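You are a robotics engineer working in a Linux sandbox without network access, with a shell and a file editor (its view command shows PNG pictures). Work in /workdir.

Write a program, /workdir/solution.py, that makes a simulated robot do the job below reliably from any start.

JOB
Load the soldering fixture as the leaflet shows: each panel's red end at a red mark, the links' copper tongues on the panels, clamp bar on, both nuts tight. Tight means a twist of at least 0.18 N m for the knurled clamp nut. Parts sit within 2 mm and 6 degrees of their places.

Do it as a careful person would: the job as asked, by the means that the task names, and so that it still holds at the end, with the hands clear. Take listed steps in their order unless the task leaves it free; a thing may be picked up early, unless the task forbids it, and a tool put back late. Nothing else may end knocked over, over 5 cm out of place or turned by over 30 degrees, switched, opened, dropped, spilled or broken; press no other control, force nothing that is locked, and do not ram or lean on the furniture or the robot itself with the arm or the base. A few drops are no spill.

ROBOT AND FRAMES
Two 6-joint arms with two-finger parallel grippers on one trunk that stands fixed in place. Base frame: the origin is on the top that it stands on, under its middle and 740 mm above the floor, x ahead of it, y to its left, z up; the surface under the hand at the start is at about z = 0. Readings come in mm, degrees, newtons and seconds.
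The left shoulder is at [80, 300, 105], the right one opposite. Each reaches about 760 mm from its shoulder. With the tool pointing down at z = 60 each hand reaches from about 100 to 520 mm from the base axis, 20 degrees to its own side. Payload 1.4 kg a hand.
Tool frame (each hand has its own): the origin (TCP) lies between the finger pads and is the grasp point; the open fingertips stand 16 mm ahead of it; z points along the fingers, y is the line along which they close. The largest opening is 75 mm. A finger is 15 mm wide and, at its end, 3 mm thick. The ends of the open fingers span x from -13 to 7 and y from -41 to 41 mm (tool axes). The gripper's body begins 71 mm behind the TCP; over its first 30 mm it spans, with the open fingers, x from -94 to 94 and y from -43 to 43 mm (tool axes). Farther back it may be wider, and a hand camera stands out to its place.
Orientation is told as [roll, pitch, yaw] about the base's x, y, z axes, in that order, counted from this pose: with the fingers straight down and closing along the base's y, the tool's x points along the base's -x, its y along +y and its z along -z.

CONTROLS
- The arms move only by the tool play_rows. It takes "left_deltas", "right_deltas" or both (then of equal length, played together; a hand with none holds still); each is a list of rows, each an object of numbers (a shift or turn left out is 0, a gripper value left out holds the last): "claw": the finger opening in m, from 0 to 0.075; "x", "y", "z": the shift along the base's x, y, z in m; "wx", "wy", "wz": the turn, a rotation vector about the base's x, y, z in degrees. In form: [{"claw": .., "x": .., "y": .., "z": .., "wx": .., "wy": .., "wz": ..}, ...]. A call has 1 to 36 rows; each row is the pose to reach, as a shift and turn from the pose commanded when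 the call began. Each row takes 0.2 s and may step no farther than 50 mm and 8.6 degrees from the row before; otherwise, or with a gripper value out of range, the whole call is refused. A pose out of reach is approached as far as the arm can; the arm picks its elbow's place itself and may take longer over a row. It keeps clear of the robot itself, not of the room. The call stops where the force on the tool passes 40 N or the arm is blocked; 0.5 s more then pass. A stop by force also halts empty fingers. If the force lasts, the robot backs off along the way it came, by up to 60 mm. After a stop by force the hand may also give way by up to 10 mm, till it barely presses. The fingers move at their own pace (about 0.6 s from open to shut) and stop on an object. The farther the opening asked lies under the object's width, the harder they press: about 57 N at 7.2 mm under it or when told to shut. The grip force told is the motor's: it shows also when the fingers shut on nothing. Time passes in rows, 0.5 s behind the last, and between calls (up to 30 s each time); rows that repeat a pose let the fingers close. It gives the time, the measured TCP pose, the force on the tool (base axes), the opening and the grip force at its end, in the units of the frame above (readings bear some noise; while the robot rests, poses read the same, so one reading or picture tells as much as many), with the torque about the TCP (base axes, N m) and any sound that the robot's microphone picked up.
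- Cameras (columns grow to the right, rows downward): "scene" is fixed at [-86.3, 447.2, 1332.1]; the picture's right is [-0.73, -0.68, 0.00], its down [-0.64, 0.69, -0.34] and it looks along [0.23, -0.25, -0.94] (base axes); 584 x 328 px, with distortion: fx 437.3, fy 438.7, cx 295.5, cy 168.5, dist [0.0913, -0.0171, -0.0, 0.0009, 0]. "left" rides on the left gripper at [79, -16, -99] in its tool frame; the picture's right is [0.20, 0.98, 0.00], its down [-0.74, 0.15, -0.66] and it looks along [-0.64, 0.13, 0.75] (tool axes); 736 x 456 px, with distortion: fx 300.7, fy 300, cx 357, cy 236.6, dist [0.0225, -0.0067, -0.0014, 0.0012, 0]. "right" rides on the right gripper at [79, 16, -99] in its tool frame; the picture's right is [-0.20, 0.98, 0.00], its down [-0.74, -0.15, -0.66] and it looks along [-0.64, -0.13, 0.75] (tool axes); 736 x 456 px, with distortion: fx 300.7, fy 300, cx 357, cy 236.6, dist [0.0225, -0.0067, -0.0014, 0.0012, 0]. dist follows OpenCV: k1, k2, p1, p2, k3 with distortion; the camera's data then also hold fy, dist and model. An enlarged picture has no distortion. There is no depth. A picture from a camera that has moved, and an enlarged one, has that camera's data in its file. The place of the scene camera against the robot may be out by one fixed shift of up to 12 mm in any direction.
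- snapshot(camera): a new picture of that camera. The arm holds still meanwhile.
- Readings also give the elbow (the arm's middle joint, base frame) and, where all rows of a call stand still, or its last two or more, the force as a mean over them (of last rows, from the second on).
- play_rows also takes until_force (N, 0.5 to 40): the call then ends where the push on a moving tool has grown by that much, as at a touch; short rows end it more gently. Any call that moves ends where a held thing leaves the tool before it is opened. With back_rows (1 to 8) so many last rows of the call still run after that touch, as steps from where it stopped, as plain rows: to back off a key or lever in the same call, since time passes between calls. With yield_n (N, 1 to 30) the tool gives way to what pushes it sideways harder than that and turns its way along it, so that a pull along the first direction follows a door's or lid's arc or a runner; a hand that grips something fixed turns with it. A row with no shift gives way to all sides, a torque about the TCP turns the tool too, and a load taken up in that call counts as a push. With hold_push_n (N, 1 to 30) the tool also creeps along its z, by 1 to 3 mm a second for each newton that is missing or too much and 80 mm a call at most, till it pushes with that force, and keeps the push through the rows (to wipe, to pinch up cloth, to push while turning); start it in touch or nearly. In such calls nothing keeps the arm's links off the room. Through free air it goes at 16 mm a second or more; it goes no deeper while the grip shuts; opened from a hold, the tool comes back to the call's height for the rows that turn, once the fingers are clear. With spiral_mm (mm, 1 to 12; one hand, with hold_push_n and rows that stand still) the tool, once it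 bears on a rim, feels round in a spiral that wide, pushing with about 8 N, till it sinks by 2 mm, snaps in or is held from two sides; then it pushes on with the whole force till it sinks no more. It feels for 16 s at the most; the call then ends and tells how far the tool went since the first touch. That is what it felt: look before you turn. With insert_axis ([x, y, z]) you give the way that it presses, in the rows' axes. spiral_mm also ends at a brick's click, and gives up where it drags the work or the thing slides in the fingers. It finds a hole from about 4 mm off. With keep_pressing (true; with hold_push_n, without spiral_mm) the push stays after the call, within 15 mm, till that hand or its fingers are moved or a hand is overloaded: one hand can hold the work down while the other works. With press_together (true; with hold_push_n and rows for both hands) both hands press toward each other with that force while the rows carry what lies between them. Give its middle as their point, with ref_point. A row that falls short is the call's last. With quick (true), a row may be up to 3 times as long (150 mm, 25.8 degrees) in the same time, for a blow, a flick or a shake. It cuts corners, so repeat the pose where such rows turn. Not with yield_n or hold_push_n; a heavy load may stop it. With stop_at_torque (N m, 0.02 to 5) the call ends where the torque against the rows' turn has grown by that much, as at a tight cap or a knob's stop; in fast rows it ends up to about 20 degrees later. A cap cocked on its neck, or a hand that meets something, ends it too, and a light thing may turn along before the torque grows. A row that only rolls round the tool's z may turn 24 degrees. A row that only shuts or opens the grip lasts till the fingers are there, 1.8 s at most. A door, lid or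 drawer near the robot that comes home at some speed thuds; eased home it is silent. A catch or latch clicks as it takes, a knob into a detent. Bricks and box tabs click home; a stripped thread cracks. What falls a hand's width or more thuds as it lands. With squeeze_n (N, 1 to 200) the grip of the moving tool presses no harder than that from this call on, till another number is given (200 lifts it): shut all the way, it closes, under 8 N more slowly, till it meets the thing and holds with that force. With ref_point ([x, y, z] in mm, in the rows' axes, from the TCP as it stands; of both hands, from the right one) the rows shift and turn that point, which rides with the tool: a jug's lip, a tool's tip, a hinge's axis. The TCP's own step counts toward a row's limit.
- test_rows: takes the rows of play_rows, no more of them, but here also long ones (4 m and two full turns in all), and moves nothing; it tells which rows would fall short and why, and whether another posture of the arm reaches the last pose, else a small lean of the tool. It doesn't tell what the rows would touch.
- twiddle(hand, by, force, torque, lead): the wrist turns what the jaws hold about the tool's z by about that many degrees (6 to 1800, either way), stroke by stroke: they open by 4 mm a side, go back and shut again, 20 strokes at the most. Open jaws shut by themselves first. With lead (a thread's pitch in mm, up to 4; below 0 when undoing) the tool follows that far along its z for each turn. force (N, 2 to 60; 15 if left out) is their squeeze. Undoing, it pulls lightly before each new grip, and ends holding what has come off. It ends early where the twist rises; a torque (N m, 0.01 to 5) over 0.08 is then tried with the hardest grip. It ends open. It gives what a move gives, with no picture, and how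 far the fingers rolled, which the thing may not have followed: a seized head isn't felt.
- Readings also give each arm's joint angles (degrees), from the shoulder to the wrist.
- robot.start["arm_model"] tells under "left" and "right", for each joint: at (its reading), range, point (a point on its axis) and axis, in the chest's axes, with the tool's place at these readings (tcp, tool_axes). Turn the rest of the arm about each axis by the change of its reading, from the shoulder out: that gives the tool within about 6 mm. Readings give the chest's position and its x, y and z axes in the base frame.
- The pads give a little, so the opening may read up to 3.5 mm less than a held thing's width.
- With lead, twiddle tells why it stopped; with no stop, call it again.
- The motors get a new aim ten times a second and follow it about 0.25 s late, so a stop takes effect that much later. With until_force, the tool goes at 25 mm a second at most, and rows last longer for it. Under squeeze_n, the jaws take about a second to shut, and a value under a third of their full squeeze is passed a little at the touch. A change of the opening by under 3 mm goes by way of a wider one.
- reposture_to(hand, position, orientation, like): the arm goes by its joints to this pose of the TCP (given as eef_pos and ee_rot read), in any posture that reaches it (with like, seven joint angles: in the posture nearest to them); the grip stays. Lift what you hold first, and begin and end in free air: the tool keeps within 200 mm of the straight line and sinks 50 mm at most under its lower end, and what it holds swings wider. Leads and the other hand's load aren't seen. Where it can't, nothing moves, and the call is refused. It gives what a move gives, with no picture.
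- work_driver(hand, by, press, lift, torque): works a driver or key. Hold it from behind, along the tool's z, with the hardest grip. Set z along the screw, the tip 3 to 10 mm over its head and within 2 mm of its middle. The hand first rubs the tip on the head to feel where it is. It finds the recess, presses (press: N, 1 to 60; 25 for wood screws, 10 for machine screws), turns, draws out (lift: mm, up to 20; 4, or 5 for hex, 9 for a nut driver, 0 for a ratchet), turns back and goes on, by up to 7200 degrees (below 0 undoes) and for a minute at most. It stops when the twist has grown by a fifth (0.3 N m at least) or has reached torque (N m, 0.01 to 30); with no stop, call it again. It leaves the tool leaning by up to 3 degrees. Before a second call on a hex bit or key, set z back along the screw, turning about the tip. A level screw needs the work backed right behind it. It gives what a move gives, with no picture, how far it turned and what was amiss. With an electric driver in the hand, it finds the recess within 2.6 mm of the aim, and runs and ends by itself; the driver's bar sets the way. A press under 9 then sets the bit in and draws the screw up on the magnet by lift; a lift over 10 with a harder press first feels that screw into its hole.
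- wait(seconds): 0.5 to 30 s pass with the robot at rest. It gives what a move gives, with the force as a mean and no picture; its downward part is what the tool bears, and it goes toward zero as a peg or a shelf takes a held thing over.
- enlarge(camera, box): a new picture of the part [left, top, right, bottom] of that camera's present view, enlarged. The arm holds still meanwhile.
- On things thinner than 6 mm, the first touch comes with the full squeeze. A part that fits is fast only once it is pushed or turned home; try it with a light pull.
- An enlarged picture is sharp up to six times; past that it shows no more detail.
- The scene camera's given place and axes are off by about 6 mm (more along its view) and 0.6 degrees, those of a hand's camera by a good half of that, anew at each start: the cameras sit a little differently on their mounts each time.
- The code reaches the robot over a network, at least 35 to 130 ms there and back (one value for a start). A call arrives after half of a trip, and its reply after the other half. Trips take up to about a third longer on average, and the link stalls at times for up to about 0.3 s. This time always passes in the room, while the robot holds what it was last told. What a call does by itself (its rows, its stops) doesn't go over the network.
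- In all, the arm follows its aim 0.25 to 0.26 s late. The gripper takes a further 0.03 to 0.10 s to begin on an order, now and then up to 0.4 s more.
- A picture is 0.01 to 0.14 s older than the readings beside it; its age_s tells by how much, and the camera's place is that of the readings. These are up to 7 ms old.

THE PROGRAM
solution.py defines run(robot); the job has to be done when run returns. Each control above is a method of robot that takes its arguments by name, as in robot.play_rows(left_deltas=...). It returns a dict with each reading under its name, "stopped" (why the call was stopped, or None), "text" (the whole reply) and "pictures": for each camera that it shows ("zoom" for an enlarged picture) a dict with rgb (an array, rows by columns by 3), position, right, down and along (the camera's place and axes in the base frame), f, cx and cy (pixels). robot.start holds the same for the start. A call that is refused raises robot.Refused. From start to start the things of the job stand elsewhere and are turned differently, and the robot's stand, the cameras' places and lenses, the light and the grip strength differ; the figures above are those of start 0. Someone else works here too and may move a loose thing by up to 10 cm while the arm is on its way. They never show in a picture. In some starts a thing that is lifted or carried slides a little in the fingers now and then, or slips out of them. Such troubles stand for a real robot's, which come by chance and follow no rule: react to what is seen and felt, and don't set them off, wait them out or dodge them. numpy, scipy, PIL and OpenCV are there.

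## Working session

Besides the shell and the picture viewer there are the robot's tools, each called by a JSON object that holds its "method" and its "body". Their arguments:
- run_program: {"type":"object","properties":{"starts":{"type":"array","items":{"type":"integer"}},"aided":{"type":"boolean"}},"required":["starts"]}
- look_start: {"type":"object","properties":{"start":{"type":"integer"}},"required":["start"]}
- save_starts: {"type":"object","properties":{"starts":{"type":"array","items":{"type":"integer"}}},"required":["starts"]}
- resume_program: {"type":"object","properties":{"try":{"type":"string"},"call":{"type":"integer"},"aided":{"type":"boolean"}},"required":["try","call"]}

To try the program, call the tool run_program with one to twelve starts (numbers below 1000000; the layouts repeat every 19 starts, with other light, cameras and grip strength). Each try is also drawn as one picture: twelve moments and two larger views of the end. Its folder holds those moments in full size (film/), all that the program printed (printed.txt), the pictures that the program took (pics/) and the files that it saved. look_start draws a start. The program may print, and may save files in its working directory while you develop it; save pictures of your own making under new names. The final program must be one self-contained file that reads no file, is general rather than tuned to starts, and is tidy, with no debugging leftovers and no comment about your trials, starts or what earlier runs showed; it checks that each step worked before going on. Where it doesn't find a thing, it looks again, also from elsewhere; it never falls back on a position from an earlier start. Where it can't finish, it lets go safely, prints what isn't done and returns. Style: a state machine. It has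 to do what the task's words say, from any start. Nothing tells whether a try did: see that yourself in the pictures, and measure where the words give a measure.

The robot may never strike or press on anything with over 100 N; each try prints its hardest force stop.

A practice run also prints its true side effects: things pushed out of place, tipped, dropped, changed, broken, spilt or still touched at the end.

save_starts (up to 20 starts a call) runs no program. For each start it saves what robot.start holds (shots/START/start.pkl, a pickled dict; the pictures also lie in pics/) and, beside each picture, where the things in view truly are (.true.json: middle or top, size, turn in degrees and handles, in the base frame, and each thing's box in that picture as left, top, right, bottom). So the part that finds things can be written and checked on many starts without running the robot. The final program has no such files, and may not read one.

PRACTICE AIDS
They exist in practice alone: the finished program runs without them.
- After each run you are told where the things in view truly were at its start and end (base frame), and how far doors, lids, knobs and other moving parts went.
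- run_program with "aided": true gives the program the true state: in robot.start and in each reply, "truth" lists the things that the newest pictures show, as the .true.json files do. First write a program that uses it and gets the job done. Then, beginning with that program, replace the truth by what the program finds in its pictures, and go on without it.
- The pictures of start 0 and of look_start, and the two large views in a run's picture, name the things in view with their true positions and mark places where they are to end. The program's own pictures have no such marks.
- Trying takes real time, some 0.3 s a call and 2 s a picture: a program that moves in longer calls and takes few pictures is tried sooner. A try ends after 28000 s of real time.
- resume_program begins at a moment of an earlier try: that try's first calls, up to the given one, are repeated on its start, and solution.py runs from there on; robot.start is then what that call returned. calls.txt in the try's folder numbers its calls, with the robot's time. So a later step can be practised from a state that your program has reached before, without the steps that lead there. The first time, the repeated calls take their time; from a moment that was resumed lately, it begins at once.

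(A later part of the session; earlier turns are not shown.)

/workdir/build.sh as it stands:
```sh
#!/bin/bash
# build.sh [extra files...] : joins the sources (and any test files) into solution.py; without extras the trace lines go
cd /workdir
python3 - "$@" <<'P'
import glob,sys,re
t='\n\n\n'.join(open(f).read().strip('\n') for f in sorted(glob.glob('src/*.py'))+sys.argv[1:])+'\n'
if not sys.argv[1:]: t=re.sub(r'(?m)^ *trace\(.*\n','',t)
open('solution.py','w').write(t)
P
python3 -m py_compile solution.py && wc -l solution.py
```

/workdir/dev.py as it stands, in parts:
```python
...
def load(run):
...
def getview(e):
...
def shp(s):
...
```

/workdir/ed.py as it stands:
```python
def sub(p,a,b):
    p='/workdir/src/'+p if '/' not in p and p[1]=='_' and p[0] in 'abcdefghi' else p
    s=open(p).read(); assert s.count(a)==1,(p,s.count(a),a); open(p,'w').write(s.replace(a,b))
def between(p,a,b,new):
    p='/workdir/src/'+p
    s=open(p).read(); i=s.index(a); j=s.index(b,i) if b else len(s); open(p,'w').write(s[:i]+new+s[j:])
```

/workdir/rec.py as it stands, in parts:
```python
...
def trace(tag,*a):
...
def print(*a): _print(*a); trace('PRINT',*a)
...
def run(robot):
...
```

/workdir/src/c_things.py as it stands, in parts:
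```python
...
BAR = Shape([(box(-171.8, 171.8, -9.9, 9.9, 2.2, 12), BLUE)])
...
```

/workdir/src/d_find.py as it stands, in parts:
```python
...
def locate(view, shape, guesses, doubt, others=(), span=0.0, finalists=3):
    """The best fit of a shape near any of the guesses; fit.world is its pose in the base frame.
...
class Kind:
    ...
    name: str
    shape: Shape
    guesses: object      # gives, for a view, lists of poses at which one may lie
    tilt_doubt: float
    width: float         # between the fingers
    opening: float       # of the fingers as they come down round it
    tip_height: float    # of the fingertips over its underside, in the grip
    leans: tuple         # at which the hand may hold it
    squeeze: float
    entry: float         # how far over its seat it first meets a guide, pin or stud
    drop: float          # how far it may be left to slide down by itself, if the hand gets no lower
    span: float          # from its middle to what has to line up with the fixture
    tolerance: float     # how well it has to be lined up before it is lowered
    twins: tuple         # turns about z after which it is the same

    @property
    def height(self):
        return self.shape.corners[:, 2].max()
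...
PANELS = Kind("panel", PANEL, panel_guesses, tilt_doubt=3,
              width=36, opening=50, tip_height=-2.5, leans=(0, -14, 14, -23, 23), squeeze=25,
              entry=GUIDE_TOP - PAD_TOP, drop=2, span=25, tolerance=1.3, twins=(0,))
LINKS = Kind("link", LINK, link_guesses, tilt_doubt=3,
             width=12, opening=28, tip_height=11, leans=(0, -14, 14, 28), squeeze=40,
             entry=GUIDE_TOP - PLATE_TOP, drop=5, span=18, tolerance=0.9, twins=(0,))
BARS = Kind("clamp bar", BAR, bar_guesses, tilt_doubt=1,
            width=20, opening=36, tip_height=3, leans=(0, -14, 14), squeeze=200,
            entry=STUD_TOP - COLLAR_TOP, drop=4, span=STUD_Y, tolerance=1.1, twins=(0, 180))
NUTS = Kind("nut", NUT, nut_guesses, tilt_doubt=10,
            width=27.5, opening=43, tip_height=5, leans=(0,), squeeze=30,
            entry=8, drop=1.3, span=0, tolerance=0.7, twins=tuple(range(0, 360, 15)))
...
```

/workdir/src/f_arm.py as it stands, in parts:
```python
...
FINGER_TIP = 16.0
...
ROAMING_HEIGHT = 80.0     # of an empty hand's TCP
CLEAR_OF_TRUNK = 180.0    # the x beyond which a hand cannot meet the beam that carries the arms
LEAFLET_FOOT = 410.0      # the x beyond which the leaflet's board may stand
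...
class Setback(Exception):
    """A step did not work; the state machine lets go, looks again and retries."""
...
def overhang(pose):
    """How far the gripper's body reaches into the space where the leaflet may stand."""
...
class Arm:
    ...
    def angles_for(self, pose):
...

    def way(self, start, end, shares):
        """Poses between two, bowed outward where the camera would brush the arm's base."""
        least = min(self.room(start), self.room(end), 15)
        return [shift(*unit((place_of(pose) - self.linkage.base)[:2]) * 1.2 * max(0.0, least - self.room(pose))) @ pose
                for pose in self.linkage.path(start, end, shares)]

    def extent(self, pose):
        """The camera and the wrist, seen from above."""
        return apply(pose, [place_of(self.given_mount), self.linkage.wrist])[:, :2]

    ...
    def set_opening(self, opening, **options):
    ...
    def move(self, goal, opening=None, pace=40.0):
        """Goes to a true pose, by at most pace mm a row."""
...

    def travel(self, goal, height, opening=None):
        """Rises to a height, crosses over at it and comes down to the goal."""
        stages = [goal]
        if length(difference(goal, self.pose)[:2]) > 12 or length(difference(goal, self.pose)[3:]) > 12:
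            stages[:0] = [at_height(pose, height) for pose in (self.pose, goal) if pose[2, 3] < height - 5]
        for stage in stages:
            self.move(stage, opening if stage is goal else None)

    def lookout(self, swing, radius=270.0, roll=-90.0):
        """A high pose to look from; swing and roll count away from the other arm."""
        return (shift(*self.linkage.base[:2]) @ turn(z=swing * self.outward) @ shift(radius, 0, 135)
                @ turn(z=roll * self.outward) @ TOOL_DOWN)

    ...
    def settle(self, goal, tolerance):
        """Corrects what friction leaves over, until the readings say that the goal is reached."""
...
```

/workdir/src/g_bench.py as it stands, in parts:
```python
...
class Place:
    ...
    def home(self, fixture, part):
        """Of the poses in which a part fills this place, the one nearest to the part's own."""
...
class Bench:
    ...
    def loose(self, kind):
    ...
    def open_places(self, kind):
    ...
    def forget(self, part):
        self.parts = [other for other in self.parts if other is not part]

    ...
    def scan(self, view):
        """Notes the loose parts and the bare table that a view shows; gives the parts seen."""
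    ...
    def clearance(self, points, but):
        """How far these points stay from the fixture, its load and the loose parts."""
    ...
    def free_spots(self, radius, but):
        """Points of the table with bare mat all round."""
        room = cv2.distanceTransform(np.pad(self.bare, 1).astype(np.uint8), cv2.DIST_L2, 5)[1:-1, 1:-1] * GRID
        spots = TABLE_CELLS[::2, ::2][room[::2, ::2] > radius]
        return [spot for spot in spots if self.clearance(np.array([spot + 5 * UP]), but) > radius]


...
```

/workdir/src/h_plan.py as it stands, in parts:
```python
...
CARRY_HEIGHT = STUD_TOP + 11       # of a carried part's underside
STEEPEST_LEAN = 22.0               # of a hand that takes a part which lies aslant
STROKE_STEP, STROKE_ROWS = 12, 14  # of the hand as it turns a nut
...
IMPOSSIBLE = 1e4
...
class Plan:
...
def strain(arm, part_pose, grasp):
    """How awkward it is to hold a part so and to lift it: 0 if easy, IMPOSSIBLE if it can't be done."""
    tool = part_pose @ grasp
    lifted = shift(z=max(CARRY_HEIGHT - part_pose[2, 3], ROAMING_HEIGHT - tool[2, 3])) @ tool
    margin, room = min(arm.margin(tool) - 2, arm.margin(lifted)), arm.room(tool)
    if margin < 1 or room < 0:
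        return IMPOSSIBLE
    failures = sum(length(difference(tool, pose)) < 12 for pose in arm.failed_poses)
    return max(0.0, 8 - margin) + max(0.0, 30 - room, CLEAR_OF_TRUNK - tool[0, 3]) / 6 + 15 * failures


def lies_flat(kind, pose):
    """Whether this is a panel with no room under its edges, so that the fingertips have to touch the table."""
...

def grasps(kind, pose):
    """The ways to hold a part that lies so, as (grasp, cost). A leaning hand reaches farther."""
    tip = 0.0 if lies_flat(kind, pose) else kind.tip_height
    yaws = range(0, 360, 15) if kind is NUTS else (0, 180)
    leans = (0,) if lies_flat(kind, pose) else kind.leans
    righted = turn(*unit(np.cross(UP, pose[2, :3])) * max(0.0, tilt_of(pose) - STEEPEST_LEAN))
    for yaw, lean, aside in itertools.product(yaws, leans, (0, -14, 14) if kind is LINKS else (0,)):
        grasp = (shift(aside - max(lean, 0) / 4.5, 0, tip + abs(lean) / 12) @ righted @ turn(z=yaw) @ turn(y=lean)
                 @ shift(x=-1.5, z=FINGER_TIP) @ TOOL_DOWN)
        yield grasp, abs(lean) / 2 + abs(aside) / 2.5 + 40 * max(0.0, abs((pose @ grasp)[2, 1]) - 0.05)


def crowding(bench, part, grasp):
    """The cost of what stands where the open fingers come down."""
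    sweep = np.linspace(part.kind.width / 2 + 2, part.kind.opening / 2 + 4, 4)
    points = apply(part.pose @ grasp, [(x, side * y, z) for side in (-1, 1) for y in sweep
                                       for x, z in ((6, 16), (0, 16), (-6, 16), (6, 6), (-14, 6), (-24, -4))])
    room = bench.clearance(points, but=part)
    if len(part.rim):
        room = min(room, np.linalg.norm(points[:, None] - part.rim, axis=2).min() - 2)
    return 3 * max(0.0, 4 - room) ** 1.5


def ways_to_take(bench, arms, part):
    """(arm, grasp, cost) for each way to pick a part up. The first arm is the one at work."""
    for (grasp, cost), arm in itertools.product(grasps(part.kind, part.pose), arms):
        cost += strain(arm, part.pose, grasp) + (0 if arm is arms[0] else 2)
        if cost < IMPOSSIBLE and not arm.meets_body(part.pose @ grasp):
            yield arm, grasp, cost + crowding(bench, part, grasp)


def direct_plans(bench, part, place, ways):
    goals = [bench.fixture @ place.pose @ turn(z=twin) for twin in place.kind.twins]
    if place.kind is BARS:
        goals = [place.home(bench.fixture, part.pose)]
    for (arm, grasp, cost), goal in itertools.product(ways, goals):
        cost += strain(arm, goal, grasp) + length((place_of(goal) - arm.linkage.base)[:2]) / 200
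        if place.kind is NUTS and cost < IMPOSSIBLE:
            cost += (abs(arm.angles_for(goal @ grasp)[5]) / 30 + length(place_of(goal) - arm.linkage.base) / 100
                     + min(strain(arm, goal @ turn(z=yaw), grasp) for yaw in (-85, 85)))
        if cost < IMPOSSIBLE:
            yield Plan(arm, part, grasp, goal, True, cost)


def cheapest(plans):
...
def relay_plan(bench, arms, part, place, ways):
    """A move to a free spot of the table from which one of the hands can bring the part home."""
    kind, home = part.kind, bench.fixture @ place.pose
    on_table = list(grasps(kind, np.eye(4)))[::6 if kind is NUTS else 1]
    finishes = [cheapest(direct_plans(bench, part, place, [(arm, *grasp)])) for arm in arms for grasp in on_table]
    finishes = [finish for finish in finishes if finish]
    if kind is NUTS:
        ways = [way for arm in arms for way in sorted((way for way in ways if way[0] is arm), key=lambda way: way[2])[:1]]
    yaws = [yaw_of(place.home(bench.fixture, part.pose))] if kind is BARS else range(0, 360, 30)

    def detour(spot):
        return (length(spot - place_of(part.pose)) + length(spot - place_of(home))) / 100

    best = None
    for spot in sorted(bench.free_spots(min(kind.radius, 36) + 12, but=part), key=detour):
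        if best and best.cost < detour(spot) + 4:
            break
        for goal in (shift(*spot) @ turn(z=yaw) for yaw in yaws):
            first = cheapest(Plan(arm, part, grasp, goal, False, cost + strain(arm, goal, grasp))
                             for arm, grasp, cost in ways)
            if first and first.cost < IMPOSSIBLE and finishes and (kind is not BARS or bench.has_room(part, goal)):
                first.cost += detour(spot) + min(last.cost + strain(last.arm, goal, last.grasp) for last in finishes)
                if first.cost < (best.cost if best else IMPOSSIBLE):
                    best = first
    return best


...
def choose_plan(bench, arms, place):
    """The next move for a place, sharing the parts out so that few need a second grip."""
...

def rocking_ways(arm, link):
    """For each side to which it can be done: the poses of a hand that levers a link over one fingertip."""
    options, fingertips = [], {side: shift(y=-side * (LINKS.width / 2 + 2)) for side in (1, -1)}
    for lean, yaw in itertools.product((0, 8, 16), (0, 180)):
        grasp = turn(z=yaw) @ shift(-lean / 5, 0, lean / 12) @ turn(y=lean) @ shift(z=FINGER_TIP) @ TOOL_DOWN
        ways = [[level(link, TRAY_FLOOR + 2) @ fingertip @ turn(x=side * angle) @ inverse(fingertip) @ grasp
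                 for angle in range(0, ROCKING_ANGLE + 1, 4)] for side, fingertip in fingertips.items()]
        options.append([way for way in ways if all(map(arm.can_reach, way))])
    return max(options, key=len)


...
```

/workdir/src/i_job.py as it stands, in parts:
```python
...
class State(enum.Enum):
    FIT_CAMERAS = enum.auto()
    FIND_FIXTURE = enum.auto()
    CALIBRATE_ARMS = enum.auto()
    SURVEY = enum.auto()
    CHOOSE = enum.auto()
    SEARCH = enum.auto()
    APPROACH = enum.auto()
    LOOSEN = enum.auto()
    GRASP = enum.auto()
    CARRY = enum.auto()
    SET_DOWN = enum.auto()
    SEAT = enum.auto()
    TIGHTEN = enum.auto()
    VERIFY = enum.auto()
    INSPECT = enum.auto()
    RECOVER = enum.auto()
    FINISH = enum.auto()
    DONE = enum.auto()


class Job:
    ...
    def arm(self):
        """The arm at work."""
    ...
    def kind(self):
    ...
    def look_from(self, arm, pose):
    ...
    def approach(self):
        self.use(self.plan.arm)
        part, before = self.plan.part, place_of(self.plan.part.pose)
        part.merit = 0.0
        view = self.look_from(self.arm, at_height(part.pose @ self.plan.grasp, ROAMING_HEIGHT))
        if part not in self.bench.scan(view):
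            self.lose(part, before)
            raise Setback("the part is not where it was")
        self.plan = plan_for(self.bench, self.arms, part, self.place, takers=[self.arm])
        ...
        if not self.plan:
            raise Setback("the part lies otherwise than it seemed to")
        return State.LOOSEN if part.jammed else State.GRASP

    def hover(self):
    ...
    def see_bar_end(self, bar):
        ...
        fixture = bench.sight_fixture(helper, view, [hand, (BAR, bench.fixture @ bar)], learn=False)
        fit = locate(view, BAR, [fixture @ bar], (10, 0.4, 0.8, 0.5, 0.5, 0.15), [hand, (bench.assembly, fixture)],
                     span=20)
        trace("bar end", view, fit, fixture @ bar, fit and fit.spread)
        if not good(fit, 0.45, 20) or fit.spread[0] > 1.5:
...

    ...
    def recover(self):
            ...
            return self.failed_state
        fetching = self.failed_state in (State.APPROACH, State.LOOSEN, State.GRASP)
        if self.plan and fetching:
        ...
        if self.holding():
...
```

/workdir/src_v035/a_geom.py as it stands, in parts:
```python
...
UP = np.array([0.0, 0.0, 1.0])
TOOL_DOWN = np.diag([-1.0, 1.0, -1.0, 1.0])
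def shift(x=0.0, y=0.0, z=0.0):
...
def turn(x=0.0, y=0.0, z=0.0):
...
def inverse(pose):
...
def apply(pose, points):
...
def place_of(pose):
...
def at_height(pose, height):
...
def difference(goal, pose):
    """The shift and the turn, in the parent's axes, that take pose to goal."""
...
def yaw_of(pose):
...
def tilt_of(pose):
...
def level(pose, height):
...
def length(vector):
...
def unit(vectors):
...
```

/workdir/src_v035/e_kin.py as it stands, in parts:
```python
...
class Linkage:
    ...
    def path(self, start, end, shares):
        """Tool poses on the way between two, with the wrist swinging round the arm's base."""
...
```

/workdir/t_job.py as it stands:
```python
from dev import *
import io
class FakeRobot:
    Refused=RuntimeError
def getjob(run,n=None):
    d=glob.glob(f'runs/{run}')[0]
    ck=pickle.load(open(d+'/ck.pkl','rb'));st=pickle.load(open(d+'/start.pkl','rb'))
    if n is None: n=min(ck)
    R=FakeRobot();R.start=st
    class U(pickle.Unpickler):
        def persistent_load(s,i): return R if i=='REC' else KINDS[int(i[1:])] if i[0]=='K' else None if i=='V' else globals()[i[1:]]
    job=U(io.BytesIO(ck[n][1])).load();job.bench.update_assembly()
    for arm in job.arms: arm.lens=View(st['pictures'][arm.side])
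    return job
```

```bash
cd /workdir && sed -i "s|^    p='/workdir/src/'+p$|    p='/workdir/src/'+p.split('/')[-1]|" ed.py && python3 - <<'P'
from ed import *
f='src/f_arm.py'
between(f,'''    def way(self, start, end, shares):''','''    def extent(self, pose):''','''    def way(self, start, end, shares):
        """Poses between two, bowed away from the arm's base and from the leaflet."""
        least, most = min(self.room(start), self.room(end), 15), max(overhang(start), overhang(end))
        poses = [shift(*unit((place_of(pose) - self.linkage.base)[:2]) * 1.2 * max(0.0, least - self.room(pose))) @ pose
                 for pose in self.linkage.path(start, end, shares)]
        return [shift(x=min(0.0, most - overhang(pose))) @ pose for pose in poses]

''')
between(f,'''    def travel(self, goal, height, opening=None):''','''    def lookout(self''','''    def travel(self, goal, height, opening=None):
        """Rises to a height, crosses over at it on this side of the leaflet and comes down to the goal."""
        if length(difference(goal, self.pose)[:2]) > 12 or length(difference(goal, self.pose)[3:]) > 12:
            first, last = (at_height(pose, max(pose[2, 3], height)) for pose in (self.pose, goal))
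            stages = [self.pose, first, shift(x=-overhang(first)) @ first, shift(x=-overhang(last)) @ last, last]
            for before, stage in zip(stages, stages[1:]):
                if min(length(difference(stage, before)), length(difference(stage, goal))) > 5:
                    self.move(stage)
        self.move(goal, opening)

''')
f='src/h_plan.py'
sub(f,'''    return max(0.0, 8 - margin) + max(0.0, 30 - room, CLEAR_OF_TRUNK - tool[0, 3]) / 6 + 15 * failures
''','''    cramp = max(0.0, 30 - room, CLEAR_OF_TRUNK - tool[0, 3])
    return max(0.0, 8 - margin) + cramp / 6 + overhang(tool) / 3 + 15 * failures
''')
between(f,'def grasps(kind, pose):','def ways_to_take','''def grasps(kind, pose):
    """The ways to hold a part that lies so, as (grasp, cost). A leaning hand reaches farther."""
    tip = 0.0 if lies_flat(kind, pose) else kind.tip_height
    yaws = range(0, 360, 15) if kind is NUTS else (0, 180)
    leans = (0,) if lies_flat(kind, pose) else kind.leans
    rightings = sorted({max(0.0, tilt_of(pose) - slant) for slant in HAND_SLANTS})
    for righting, yaw, lean, aside in itertools.product(rightings, yaws, leans, kind.asides):
        grasp = (shift(aside - max(lean, 0) / 4.5, 0, tip + abs(lean) / 12)
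                 @ turn(*righting * unit(np.cross(UP, pose[2, :3]))) @ turn(z=yaw) @ turn(y=lean)
                 @ shift(x=-1.5, z=FINGER_TIP) @ TOOL_DOWN)
        skew = max(abs((pose @ grasp)[2, 1]), abs(grasp[2, 1]))
        yield grasp, (abs(lean) + righting) / 2 + abs(aside) / 2.5 + 40 * max(0.0, skew - 0.05)


def crowding(bench, part, tool):
    """The cost of what stands where the open fingers come down to take a part."""
    sweep = np.linspace(part.kind.width / 2 + 2, part.kind.opening / 2 + 4, 4)
    points = apply(tool, [(x, side * y, z) for side in (-1, 1) for y in sweep
                          for x, z in ((6, 16), (0, 16), (-6, 16), (6, 6), (-14, 6), (-24, -4))])
    room = bench.clearance(points, but=part)
    if len(part.rim):
        room = min(room, np.linalg.norm(points[:, None] - part.rim, axis=2).min() - 2)
    return 3 * max(0.0, 4 - room) ** 1.5


''')
sub(f,'cost + crowding(bench, part, grasp)','cost + crowding(bench, part, part.pose @ grasp)')
sub(f,'STEEPEST_LEAN = 22.0               # of a hand that takes a part which lies aslant','HAND_SLANTS = 22.0, 8.0            # how far a hand may go along with a part that lies aslant')
sub(f,'''                     + min(strain(arm, goal @ turn(z=yaw), grasp) for yaw in (-85, 85)))''','''                     + min(strain(arm, goal @ turn(z=yaw), grasp) for yaw in (-85, 85))
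                     + 4 * tilt_of(grasp @ TOOL_DOWN))''')
sub(f,'''def rocking_ways(arm, link):''','''def shove_plan(bench, arms, bar):
    """Draws the bar aside by an end that stands free; failing that, pushes it along until one does."""
    def crowding_at(tool):
        return crowding(bench, bar, bar.pose @ tool)

    plans = []
    for (middle, cost), end in itertools.product(grasps(BARS, bar.pose), (-1, 1)):
        grasp = shift(end * (BARS.radius - 13)) @ middle
        push = next((mm for mm in range(0, 70, 5) if crowding_at(shift(end * mm) @ grasp) < 3), IMPOSSIBLE)
        way = min((shift(y=-25), shift(y=25)), key=lambda way: crowding_at(way @ middle))
        if push:
            grasp, way, cost = shift(-end * (BARS.radius + 20)) @ middle, shift(end * (push + 22)), cost + 40 + push
        plans += [Plan(arm, bar, grasp, bar.pose @ way, False,
                       cost + strain(arm, bar.pose, grasp) + strain(arm, bar.pose @ way, grasp)) for arm in arms]
    return cheapest(plan for plan in plans if plan.cost < IMPOSSIBLE)


def rocking_ways(arm, link):''')
f='src/g_bench.py'
sub(f,'''        return [spot for spot in spots if self.clearance(np.array([spot + 5 * UP]), but) > radius]''',
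'''        return [spot for spot in spots
                if spot[0] < LEAFLET_FOOT and self.clearance(np.array([spot + 5 * UP]), but) > radius]''')
sub(f,'''        self.parts = [other for other in self.parts if other is not part]''','''        self.parts = [other for other in self.parts if other is not part and self.open_places(other.kind)]''')
f='src/d_find.py'
sub(f,'''    squeeze: float
''','''    asides: tuple        # how far from its middle
    squeeze: float
''')
sub(f,'23), squeeze=25','23), asides=(0,), squeeze=25')
sub(f,'28), squeeze=40','28), asides=(0, -14, 14), squeeze=40')
sub(f,'14), squeeze=200','14), asides=(0,), squeeze=200')
sub(f,'leans=(0,), squeeze=30','leans=(0,), asides=(0,), squeeze=30')
f='src/i_job.py'
sub(f,'''    LOOSEN = enum.auto()
''','''    SHOVE = enum.auto()
    LOOSEN = enum.auto()
''')
sub(f,'''        return State.LOOSEN if part.jammed else State.GRASP
''','''        if self.kind is BARS and part.pose[2, 3] < 9 and crowding(self.bench, part, part.pose @ self.plan.grasp) > 20:
            return State.SHOVE
        return State.LOOSEN if part.jammed else State.GRASP

    def shove(self):
        """The bar lies so close to something that no finger fits between: moves it on the table."""
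        bar = self.plan.part
        plan = shove_plan(self.bench, self.arms, bar)
        trace("shove", plan, plan and plan.grasp)
        if not plan:
            raise Setback("there is no room for the fingers beside the bar")
        arm, way, self.plan, bar.merit = plan.arm, inverse(bar.pose) @ plan.goal, plan, 0.0
        opening = BARS.opening if abs(plan.grasp[0, 3]) < BARS.radius else 0
        self.bench.scan(self.look_from(arm, at_height(bar.pose @ plan.grasp, ROAMING_HEIGHT)))
        arm.move(shift(z=BARS.height + 5) @ bar.pose @ plan.grasp, opening)
        arm.settle(level(bar.pose, 0) @ plan.grasp, 1.5)
        arm.set_opening(0, squeeze_n=BARS.squeeze)
        bar.pose = level(bar.pose, 0) @ way
        arm.move(bar.pose @ plan.grasp, pace=8)
        trace("shoved", difference(bar.pose @ plan.grasp, arm.pose), arm.force, arm.opening)
        arm.set_opening(opening)
        arm.move(shift(z=BARS.height + 10) @ arm.pose)
        self.place.setbacks += 1
        return State.CHOOSE
''')
sub(f,'(State.APPROACH, State.LOOSEN, State.GRASP)','(State.APPROACH, State.SHOVE, State.LOOSEN, State.GRASP)')
sub(f,'''        fit = locate(view, BAR, [fixture @ bar], (10, 0.4, 0.8, 0.5, 0.5, 0.15), [hand, (bench.assembly, fixture)],
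                     span=20)
''','''        fit = locate(view, BAR, [fixture @ bar @ shift(x) for x in range(-21, 22, 3)], (10, 0.4, 0.8, 0.5, 0.5, 0.15),
                     [hand, (bench.assembly, fixture)], finalists=5)
''')
P
python3 - <<'P'
from t_job import *
st,log=load('044_start28')
for n in (586,589,592,594,616,619,622,625,628,631):
    e=log[n];v=getview(e)
    for tag,pose,args,vp in e[4]:
        if tag=='bar end':
            v.pose=vp;t=time.time()
            f=locate(v,BAR,[args[1][0]@shift(x) for x in range(-21,22,3)],args[2],[(shp(s),p) for s,p in args[3]],finalists=5)
            print(n,difference(inverse(args[1][0])@f.world,np.eye(4)),round(f.share,2),f.count,round(f.merit),round(time.time()-t,2))
def P(p): return p and (p.arm.side,p.part.pose[:3,3],p.goal[:3,3],p.direct,round(p.cost),p.grasp[:3,3],round(tilt_of(p.grasp@TOOL_DOWN)),round(yaw_of(p.part.pose@p.grasp@TOOL_DOWN)))
Arm.meets_body=lambda s,p:False
job=getjob('044_start29',656);pl=job.bench.places[-1];t=time.time();print(P(choose_plan(job.bench,job.arms,pl)),time.time()-t)
job=getjob('039_start25',584);bar=job.bench.loose(BARS)[0];t=time.time();print(P(shove_plan(job.bench,job.arms,bar)),time.time()-t)
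for dy in (-60,-30,-15,10):
    b0=bar.pose;bar.pose=shift(y=dy)@b0;print(P(shove_plan(job.bench,job.arms,bar)));bar.pose=b0
P
```

```text
586 [ 6.01 -0.06 -0.15 -0.03  0.16 -0.01] 0.75 46 16 0.2
589 [-0.35 -0.03 -0.13 -0.03  0.09 -0.01] 0.76 47 17 0.15
592 [-0.23 -0.03 -0.09 -0.02  0.07 -0.01] 0.77 46 18 0.15
594 [-0.23 -0.04 -0.1  -0.02  0.09 -0.01] 0.77 47 19 0.15
616 [ 5.01 -0.1   0.06  0.05 -0.07 -0.03] 0.88 37 27 0.15
619 [ 0.15 -0.13 -0.01  0.05 -0.   -0.04] 0.76 29 11 0.14
622 [ 0.04 -0.12  0.    0.05 -0.   -0.04] 0.88 37 27 0.16
625 [-0.02 -0.13 -0.04  0.04  0.06 -0.06] 0.91 40 32 0.17
628 [ 0.06 -0.15 -0.07  0.05  0.09 -0.07] 0.91 41 33 0.21
631 [-0.05 -0.14 -0.13  0.03  0.18 -0.1 ] 0.92 48 39 0.35
None 0.224076509475708
('left', array([332.05, 235.89,   3.12]), array([357.05, 235.79,   3.28]), False, 0, array([160.59,  -0.  ,  19.  ]), 0, -90) 0.06409525871276855
('left', array([332.05, 175.89,   3.12]), array([357.05, 175.79,   3.28]), False, 0, array([-157.59,   -0.  ,   19.  ]), 0, -90)
('left', array([332.05, 205.89,   3.12]), array([331.84, 153.89,   2.71]), False, 70, array([193.59,  -0.  ,  19.  ]), 0, -90)
('left', array([332.05, 220.89,   3.12]), array([332.19, 257.89,   3.41]), False, 55, array([-190.59,   -0.  ,   19.  ]), 0, -90)
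('left', array([332.05, 245.89,   3.12]), array([357.05, 245.79,   3.28]), False, 0, array([157.59,   0.  ,  19.  ]), 0, 90)
```

```bash
cd /workdir && python3 - <<'P'
from t_job import *
Arm.meets_body=lambda s,p:False
job=getjob('044_start29',656);pl=job.bench.places[-1]
for part in job.bench.loose(NUTS):
    print(part.pose, len(part.rim))
    for arm in job.arms:
        if arm.side=='right':
            print(arm.linkage.limits)
            for g,c in list(grasps(NUTS,part.pose))[::4]:
                T=part.pose@g;L=shift(z=60)@T
                print(round(c),arm.angles_for(T),arm.angles_for(L)[2],round(arm.room(T)),strain(arm,part.pose,g),round(crowding(job.bench,part,T)))
    ways=list(ways_to_take(job.bench,job.arms,part));print(len(ways))
    print(len(job.bench.free_spots(26,part)))
P
```

```text
[[   1.     -0.     -0.06  277.64]
 [  -0.02    0.95   -0.3  -686.78]
 [   0.06    0.3     0.95    3.32]
 [   0.      0.      0.      1.  ]] 68
[[-148.    173.  ]
 [ -87.99  118.01]
 [  12.    161.22]
 [-254.22  -78.22]
 [ -88.     88.  ]
 [-117.99  118.01]]
10 [-59.78  73.7   -0.67 -57.55  11.52  61.52] -0.6726664950889932 341 10000.0 0
2 [-59.82  55.4   31.88 -71.76  11.51 121.56] -0.672581795951555 340 10000.0 24
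6 [ -64.44   48.68   44.67  -76.99   10.35 -173.9 ] 28.81916328898736 320 10000.0 6
10 [ -68.58   57.16   31.78  -71.96    9.26 -109.85] -0.6726331616238277 344 10000.0 0
2 [-67.85  75.27  -0.67 -57.77   9.45 -50.56] -0.6727089096016663 366 10000.0 21
6 [-63.65  75.52  -0.67 -58.69  10.55   5.33] -0.672720403968724 309 10000.0 5
10 [-57.39  59.14  25.44 -76.86   5.34  58.12] -0.6726036127943608 324 10000.0 5
5 [-57.11  44.54  51.14 -87.92   5.37 117.84] 37.133058833947516 316 10000.0 33
7 [ -61.88   39.04   60.7   -91.58    4.82 -177.41] 48.78986290533422 294 10000.0 21
10 [ -66.49   45.3    51.1   -87.96    4.27 -112.82] 37.65450210179929 318 10000.0 4
5 [-65.97  59.86  25.37 -76.88   4.34 -53.34] -0.6726237679804605 352 10000.0 30
7 [-61.63  73.12  -0.67 -64.41   4.85   2.35] -0.6726464784842037 292 10000.0 14
0
501
```

```bash
cd /workdir && python3 - <<'P'
from ed import *
f='src/h_plan.py'
sub(f,'HAND_SLANTS = 22.0, 8.0            # how far a hand may go along with a part that lies aslant','STEEPEST_LEAN = 22.0               # of a hand that goes along with a part which lies aslant')
sub(f,'''    rightings = sorted({max(0.0, tilt_of(pose) - slant) for slant in HAND_SLANTS})
''','''    rightings = (max(0.0, tilt_of(pose) - STEEPEST_LEAN), tilt_of(pose)) if tilt_of(pose) > 10 else (0.0,)
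''')
sub(f,'''                     + min(strain(arm, goal @ turn(z=yaw), grasp) for yaw in (-85, 85))
                     + 4 * tilt_of(grasp @ TOOL_DOWN))''','''                     + min(strain(arm, goal @ turn(z=yaw), grasp) for yaw in (-85, 85)))''')
sub(f,'''        goals = [place.home(bench.fixture, part.pose)]
''','''        goals = [place.home(bench.fixture, part.pose)]
    if place.kind is NUTS:
        ways = [way for way in ways if tilt_of(way[1] @ TOOL_DOWN) < 5]
''')
sub(f,"list(grasps(kind, np.eye(4)))[::6 if kind is NUTS else 1]","list(grasps(kind, np.eye(4)))[::6 * len(kind.leans) if kind is NUTS else 1]")
sub('src/d_find.py','leans=(0,), asides=(0,), squeeze=30','leans=(0, 14, 25), asides=(0,), squeeze=30')
P
python3 - <<'P'
from t_job import *
def P(p): return p and (p.arm.side,p.part.pose[:3,3],p.goal[:3,3],p.direct,round(p.cost),p.grasp[:3,3],round(tilt_of(p.grasp@TOOL_DOWN)),round(yaw_of(p.part.pose@p.grasp@TOOL_DOWN)),round(tilt_of(p.part.pose@p.grasp@TOOL_DOWN)))
Arm.meets_body=lambda s,p:False
job=getjob('044_start29',656);pl=job.bench.places[-1];t=time.time();print(P(choose_plan(job.bench,job.arms,pl)),time.time()-t)
print(sorted((k,v[0]) for k,v in pickle.load(open('runs/044_start30/ck.pkl','rb')).items())[-12:])
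job=getjob('044_start30',453);pl=job.bench.places[-2];t=time.time();print(P(choose_plan(job.bench,job.arms,pl)),time.time()-t)
P
cat > cfg.py <<'P'
CFG=dict(resume=[('044_start29',656),('044_start30',453),('039_start25',584)],stop='state.name in ("TIGHTEN","VERIFY")')
P
./build.sh cfg.py rec.py
```

```text
('right', array([ 277.64, -686.78,    3.32]), array([ 260., -420.,    0.]), False, 33, array([-10.96,   0.  ,  22.22]), 25, 176, 33) 1.9935994148254395
[(433, 'CARRY'), (435, 'SEAT'), (453, 'CHOOSE'), (463, 'CARRY'), (465, 'SEAT'), (480, 'TIGHTEN'), (579, 'CHOOSE'), (587, 'CARRY'), (590, 'SEAT'), (595, 'TIGHTEN'), (690, 'INSPECT'), (692, 'CHOOSE')]
('right', array([ 317.71, -414.12,    0.9 ]), array([263.63, -31.9 ,  35.  ]), True, 7, array([-0.75, -1.3 , 21.  ]), 0, 58, 19) 1.1434221267700195
2067 solution.py
```

```bash
cd /workdir && python3 - <<'P'
from ed import *
f='src/h_plan.py'
between(f,'''        grasp = (shift(aside - max(lean, 0) / 4.5''','''        skew = ''','''        tips = shift(aside, 0, tip + abs(lean) / 12) @ turn(*righting * unit(np.cross(UP, pose[2, :3]))) @ turn(z=yaw)
        grasp = tips @ shift(-max(lean, 0) / 4.5) @ turn(y=lean) @ shift(x=-1.5, z=FINGER_TIP) @ TOOL_DOWN
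''')
P
python3 - <<'P'
from t_job import *
def P(p): return p and (p.arm.side,p.part.pose[:3,3],p.goal[:3,3],p.direct,round(p.cost),p.grasp[:3,3],round(tilt_of(p.grasp@TOOL_DOWN)),round(yaw_of(p.part.pose@p.grasp@TOOL_DOWN)),round(tilt_of(p.part.pose@p.grasp@TOOL_DOWN)))
Arm.meets_body=lambda s,p:False
job=getjob('044_start29',656);pl=job.bench.places[-1];t=time.time();print(P(choose_plan(job.bench,job.arms,pl)),time.time()-t)
P
cat > cfg.py <<'P'
CFG=dict(resume=[('044_start29',656),('044_start30',453),('039_start25',584)],stop='state.name in ("TIGHTEN","VERIFY")')
def test(job,state):
    nuts=job.bench.loose(NUTS)
    if len(nuts)==2:
        min(nuts,key=lambda p:p.pose[0,3]).jammed=True
    job.run(state)
P
./build.sh cfg.py rec.py
```

```text
('right', array([ 277.64, -686.78,    3.32]), array([ 260., -420.,    0.]), False, 33, array([ 0.15, -0.  , 22.22]), 25, 176, 33) 2.100511312484741
2071 solution.py
```

{"method": "resume_program", "body": {"try": "044_start29", "call": 656, "aided": true}}

```text
start 29: the program ran to its end; ended at 647 s after 36 calls; force stops 0; side effects: sf nut1 is still touched; picture: runs/045_start29/film.png
truly, at the start (base frame, mm): red-tipped solar panel middle [115.0, 156.0, 17.0], turned -97.0 degrees; red-tipped solar panel middle [103.0, 65.0, 17.0], turned 83.0 degrees; red-tipped solar panel middle [178.0, 148.0, 17.0], turned 83.0 degrees; red-tipped solar panel middle [166.0, 57.0, 17.0], turned -97.0 degrees; red-tipped solar panel middle [236.0, 94.0, 17.0], turned -97.0 degrees; tab link middle [136.0, -537.0, 11.0], turned 168.0 degrees; tab link middle [202.0, -603.0, 15.0], turned -99.0 degrees; tab link middle [273.0, -508.0, 15.0], turned -99.0 degrees; tab link middle [256.0, -612.0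, 15.0], turned -99.0 degrees; clamp bar middle [435.0, -185.0, 6.0], turned 95.0 degrees; knurled clamp nut middle [323.0, -572.0, 12.0], turned 178.0 degrees; knurled clamp nut middle [280.0, -688.0, 9.0], turned -121.0 degrees; leaflet middle [586.0, -199.0, 133.0], turned -87.0 degrees; black parts tray middle [267.0, -560.0, 5.0], turned -99.0 degrees; panel rest middle [172.0, 102.0, 8.0], turned -97.0 degrees
truly, at the end (base frame, mm): red-tipped solar panel middle [262.0, -248.0, 22.0], turned 180.0 degrees; red-tipped solar panel middle [262.0, -306.0, 22.0], turned 0.0 degrees; red-tipped solar panel middle [262.0, -190.0, 22.0], turned 0.0 degrees; red-tipped solar panel middle [262.0, -132.0, 22.0], turned 180.0 degrees; red-tipped solar panel middle [262.0, -74.0, 22.0], turned 0.0 degrees; tab link middle [228.0, -277.0, 23.0], turned 90.0 degrees; tab link middle [296.0, -103.0, 23.0], turned -90.0 degrees; tab link middle [296.0, -219.0, 23.0], turned -90.0 degrees; tab link middle [228.0, -161.0, 23.0], turned 90.0 degrees; clamp bar middle [262.0, -191.0, 29.0], turned 90.0 degrees; knurled clamp nut middle [262.0, -348.0, 49.0], turned -63.0 degrees; black parts tray middle [237.0, -491.0, 5.0], turned -88.0 degrees; leaflet middle [586.0, -199.0, 133.0], turned -87.0 degrees; panel rest middle [172.0, 102.0, 8.0], turned -97.0 degrees
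real s 105 cpu 7 calls 692
```

{"method": "resume_program", "body": {"try": "044_start30", "call": 453, "aided": true}}

```text
start 30: the program ran to its end; ended at 447 s after 20 calls; force stops 0; side effects: sf nut1 is still touched; picture: runs/046_start30/film.png
truly, at the start (base frame, mm): red-tipped solar panel middle [187.0, 208.0, 17.0], turned -92.0 degrees; red-tipped solar panel middle [184.0, 116.0, 17.0], turned 88.0 degrees; red-tipped solar panel middle [251.0, 205.0, 17.0], turned 88.0 degrees; red-tipped solar panel middle [248.0, 113.0, 17.0], turned -92.0 degrees; red-tipped solar panel middle [313.0, 157.0, 17.0], turned -92.0 degrees; tab link middle [154.0, -449.0, 15.0], turned -102.0 degrees; tab link middle [131.0, -552.0, 15.0], turned -102.0 degrees; tab link middle [208.0, -460.0, 15.0], turned -102.0 degrees; tab link middle [185.0, -564.0, 15.0], turned -102.0 degrees; clamp bar middle [348.0, -202.0, 6.0], turned 91.0 degrees; knurled clamp nut middle [319.0, -412.0, 9.0], turned -129.0 degrees; knurled clamp nut middle [451.0, -407.0, 8.0], turned -14.0 degrees; leaflet middle [559.0, -131.0, 133.0], turned -92.0 degrees; panel rest middle [249.0, 159.0, 8.0], turned -92.0 degrees; black parts tray middle [199.0, -513.0, 5.0], turned -102.0 degrees
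truly, at the end (base frame, mm): red-tipped solar panel middle [262.0, -74.0, 22.0], turned 0.0 degrees; red-tipped solar panel middle [262.0, -190.0, 22.0], turned 0.0 degrees; red-tipped solar panel middle [262.0, -132.0, 22.0], turned 180.0 degrees; tab link middle [228.0, -161.0, 23.0], turned 90.0 degrees; tab link middle [296.0, -103.0, 23.0], turned -90.0 degrees; clamp bar middle [262.0, -189.0, 29.0], turned 90.0 degrees; knurled clamp nut middle [319.0, -412.0, 9.0], turned -129.0 degrees; knurled clamp nut middle [262.0, -32.0, 49.0], turned -46.0 degrees; panel rest middle [249.0, 159.0, 8.0], turned -92.0 degrees; leaflet middle [562.0, -130.0, 133.0], turned -91.0 degrees
real s 69 cpu 5 calls 473
```

{"method": "resume_program", "body": {"try": "039_start25", "call": 584, "aided": true}}

```text
start 25: the program ran to its end; ended at 502 s after 70 calls; force stops 1, the hardest at 40 N; side effects: sf bar is still touched; picture: runs/047_start25/film.png
truly, at the start (base frame, mm): red-tipped solar panel middle [81.0, 550.0, 17.0], turned -52.0 degrees; red-tipped solar panel middle [137.0, 477.0, 17.0], turned 128.0 degrees; red-tipped solar panel middle [131.0, 589.0, 17.0], turned 128.0 degrees; red-tipped solar panel middle [187.0, 516.0, 17.0], turned -52.0 degrees; red-tipped solar panel middle [210.0, 591.0, 17.0], turned -52.0 degrees; tab link middle [183.0, -114.0, 15.0], turned 90.0 degrees; tab link middle [169.0, -206.0, 15.0], turned -85.0 degrees; tab link middle [214.0, 9.0, 11.0], turned 7.0 degrees; tab link middle [224.0, -202.0, 15.0], turned -85.0 degrees; clamp bar middle [352.0, 237.0, 6.0], turned -95.0 degrees; knurled clamp nut middle [283.0, -131.0, 12.0], turned -49.0 degrees; knurled clamp nut middle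 [380.0, -141.0, 8.0], turned 17.0 degrees; leaflet middle [559.0, 92.0, 133.0], turned -85.0 degrees; black parts tray middle [222.0, -149.0, 5.0], turned -85.0 degrees; panel rest middle [159.0, 552.0, 8.0], turned -52.0 degrees
truly, at the end (base frame, mm): red-tipped solar panel middle [262.0, 152.0, 22.0], turned 180.0 degrees; red-tipped solar panel middle [262.0, 210.0, 22.0], turned 0.0 degrees; red-tipped solar panel middle [262.0, 326.0, 22.0], turned 0.0 degrees; red-tipped solar panel middle [262.0, 94.0, 22.0], turned 0.0 degrees; tab link middle [183.0, -114.0, 15.0], turned 90.0 degrees; tab link middle [338.0, 297.0, 11.0], turned -90.0 degrees; tab link middle [227.0, 239.0, 23.0], turned 90.0 degrees; clamp bar middle [263.0, 210.0, 29.0], turned -90.0 degrees; black parts tray middle [222.0, -149.0, 5.0], turned -85.0 degrees; leaflet middle [559.0, 92.0, 133.0], turned -85.0 degrees; panel rest middle [159.0, 552.0, 8.0], turned -52.0 degrees
Setback with the clamp bar: the fingers did not close on the part.
Setback with the clamp bar: the fixture is not seen where it should be.
real s 221 cpu 28 calls 654
```

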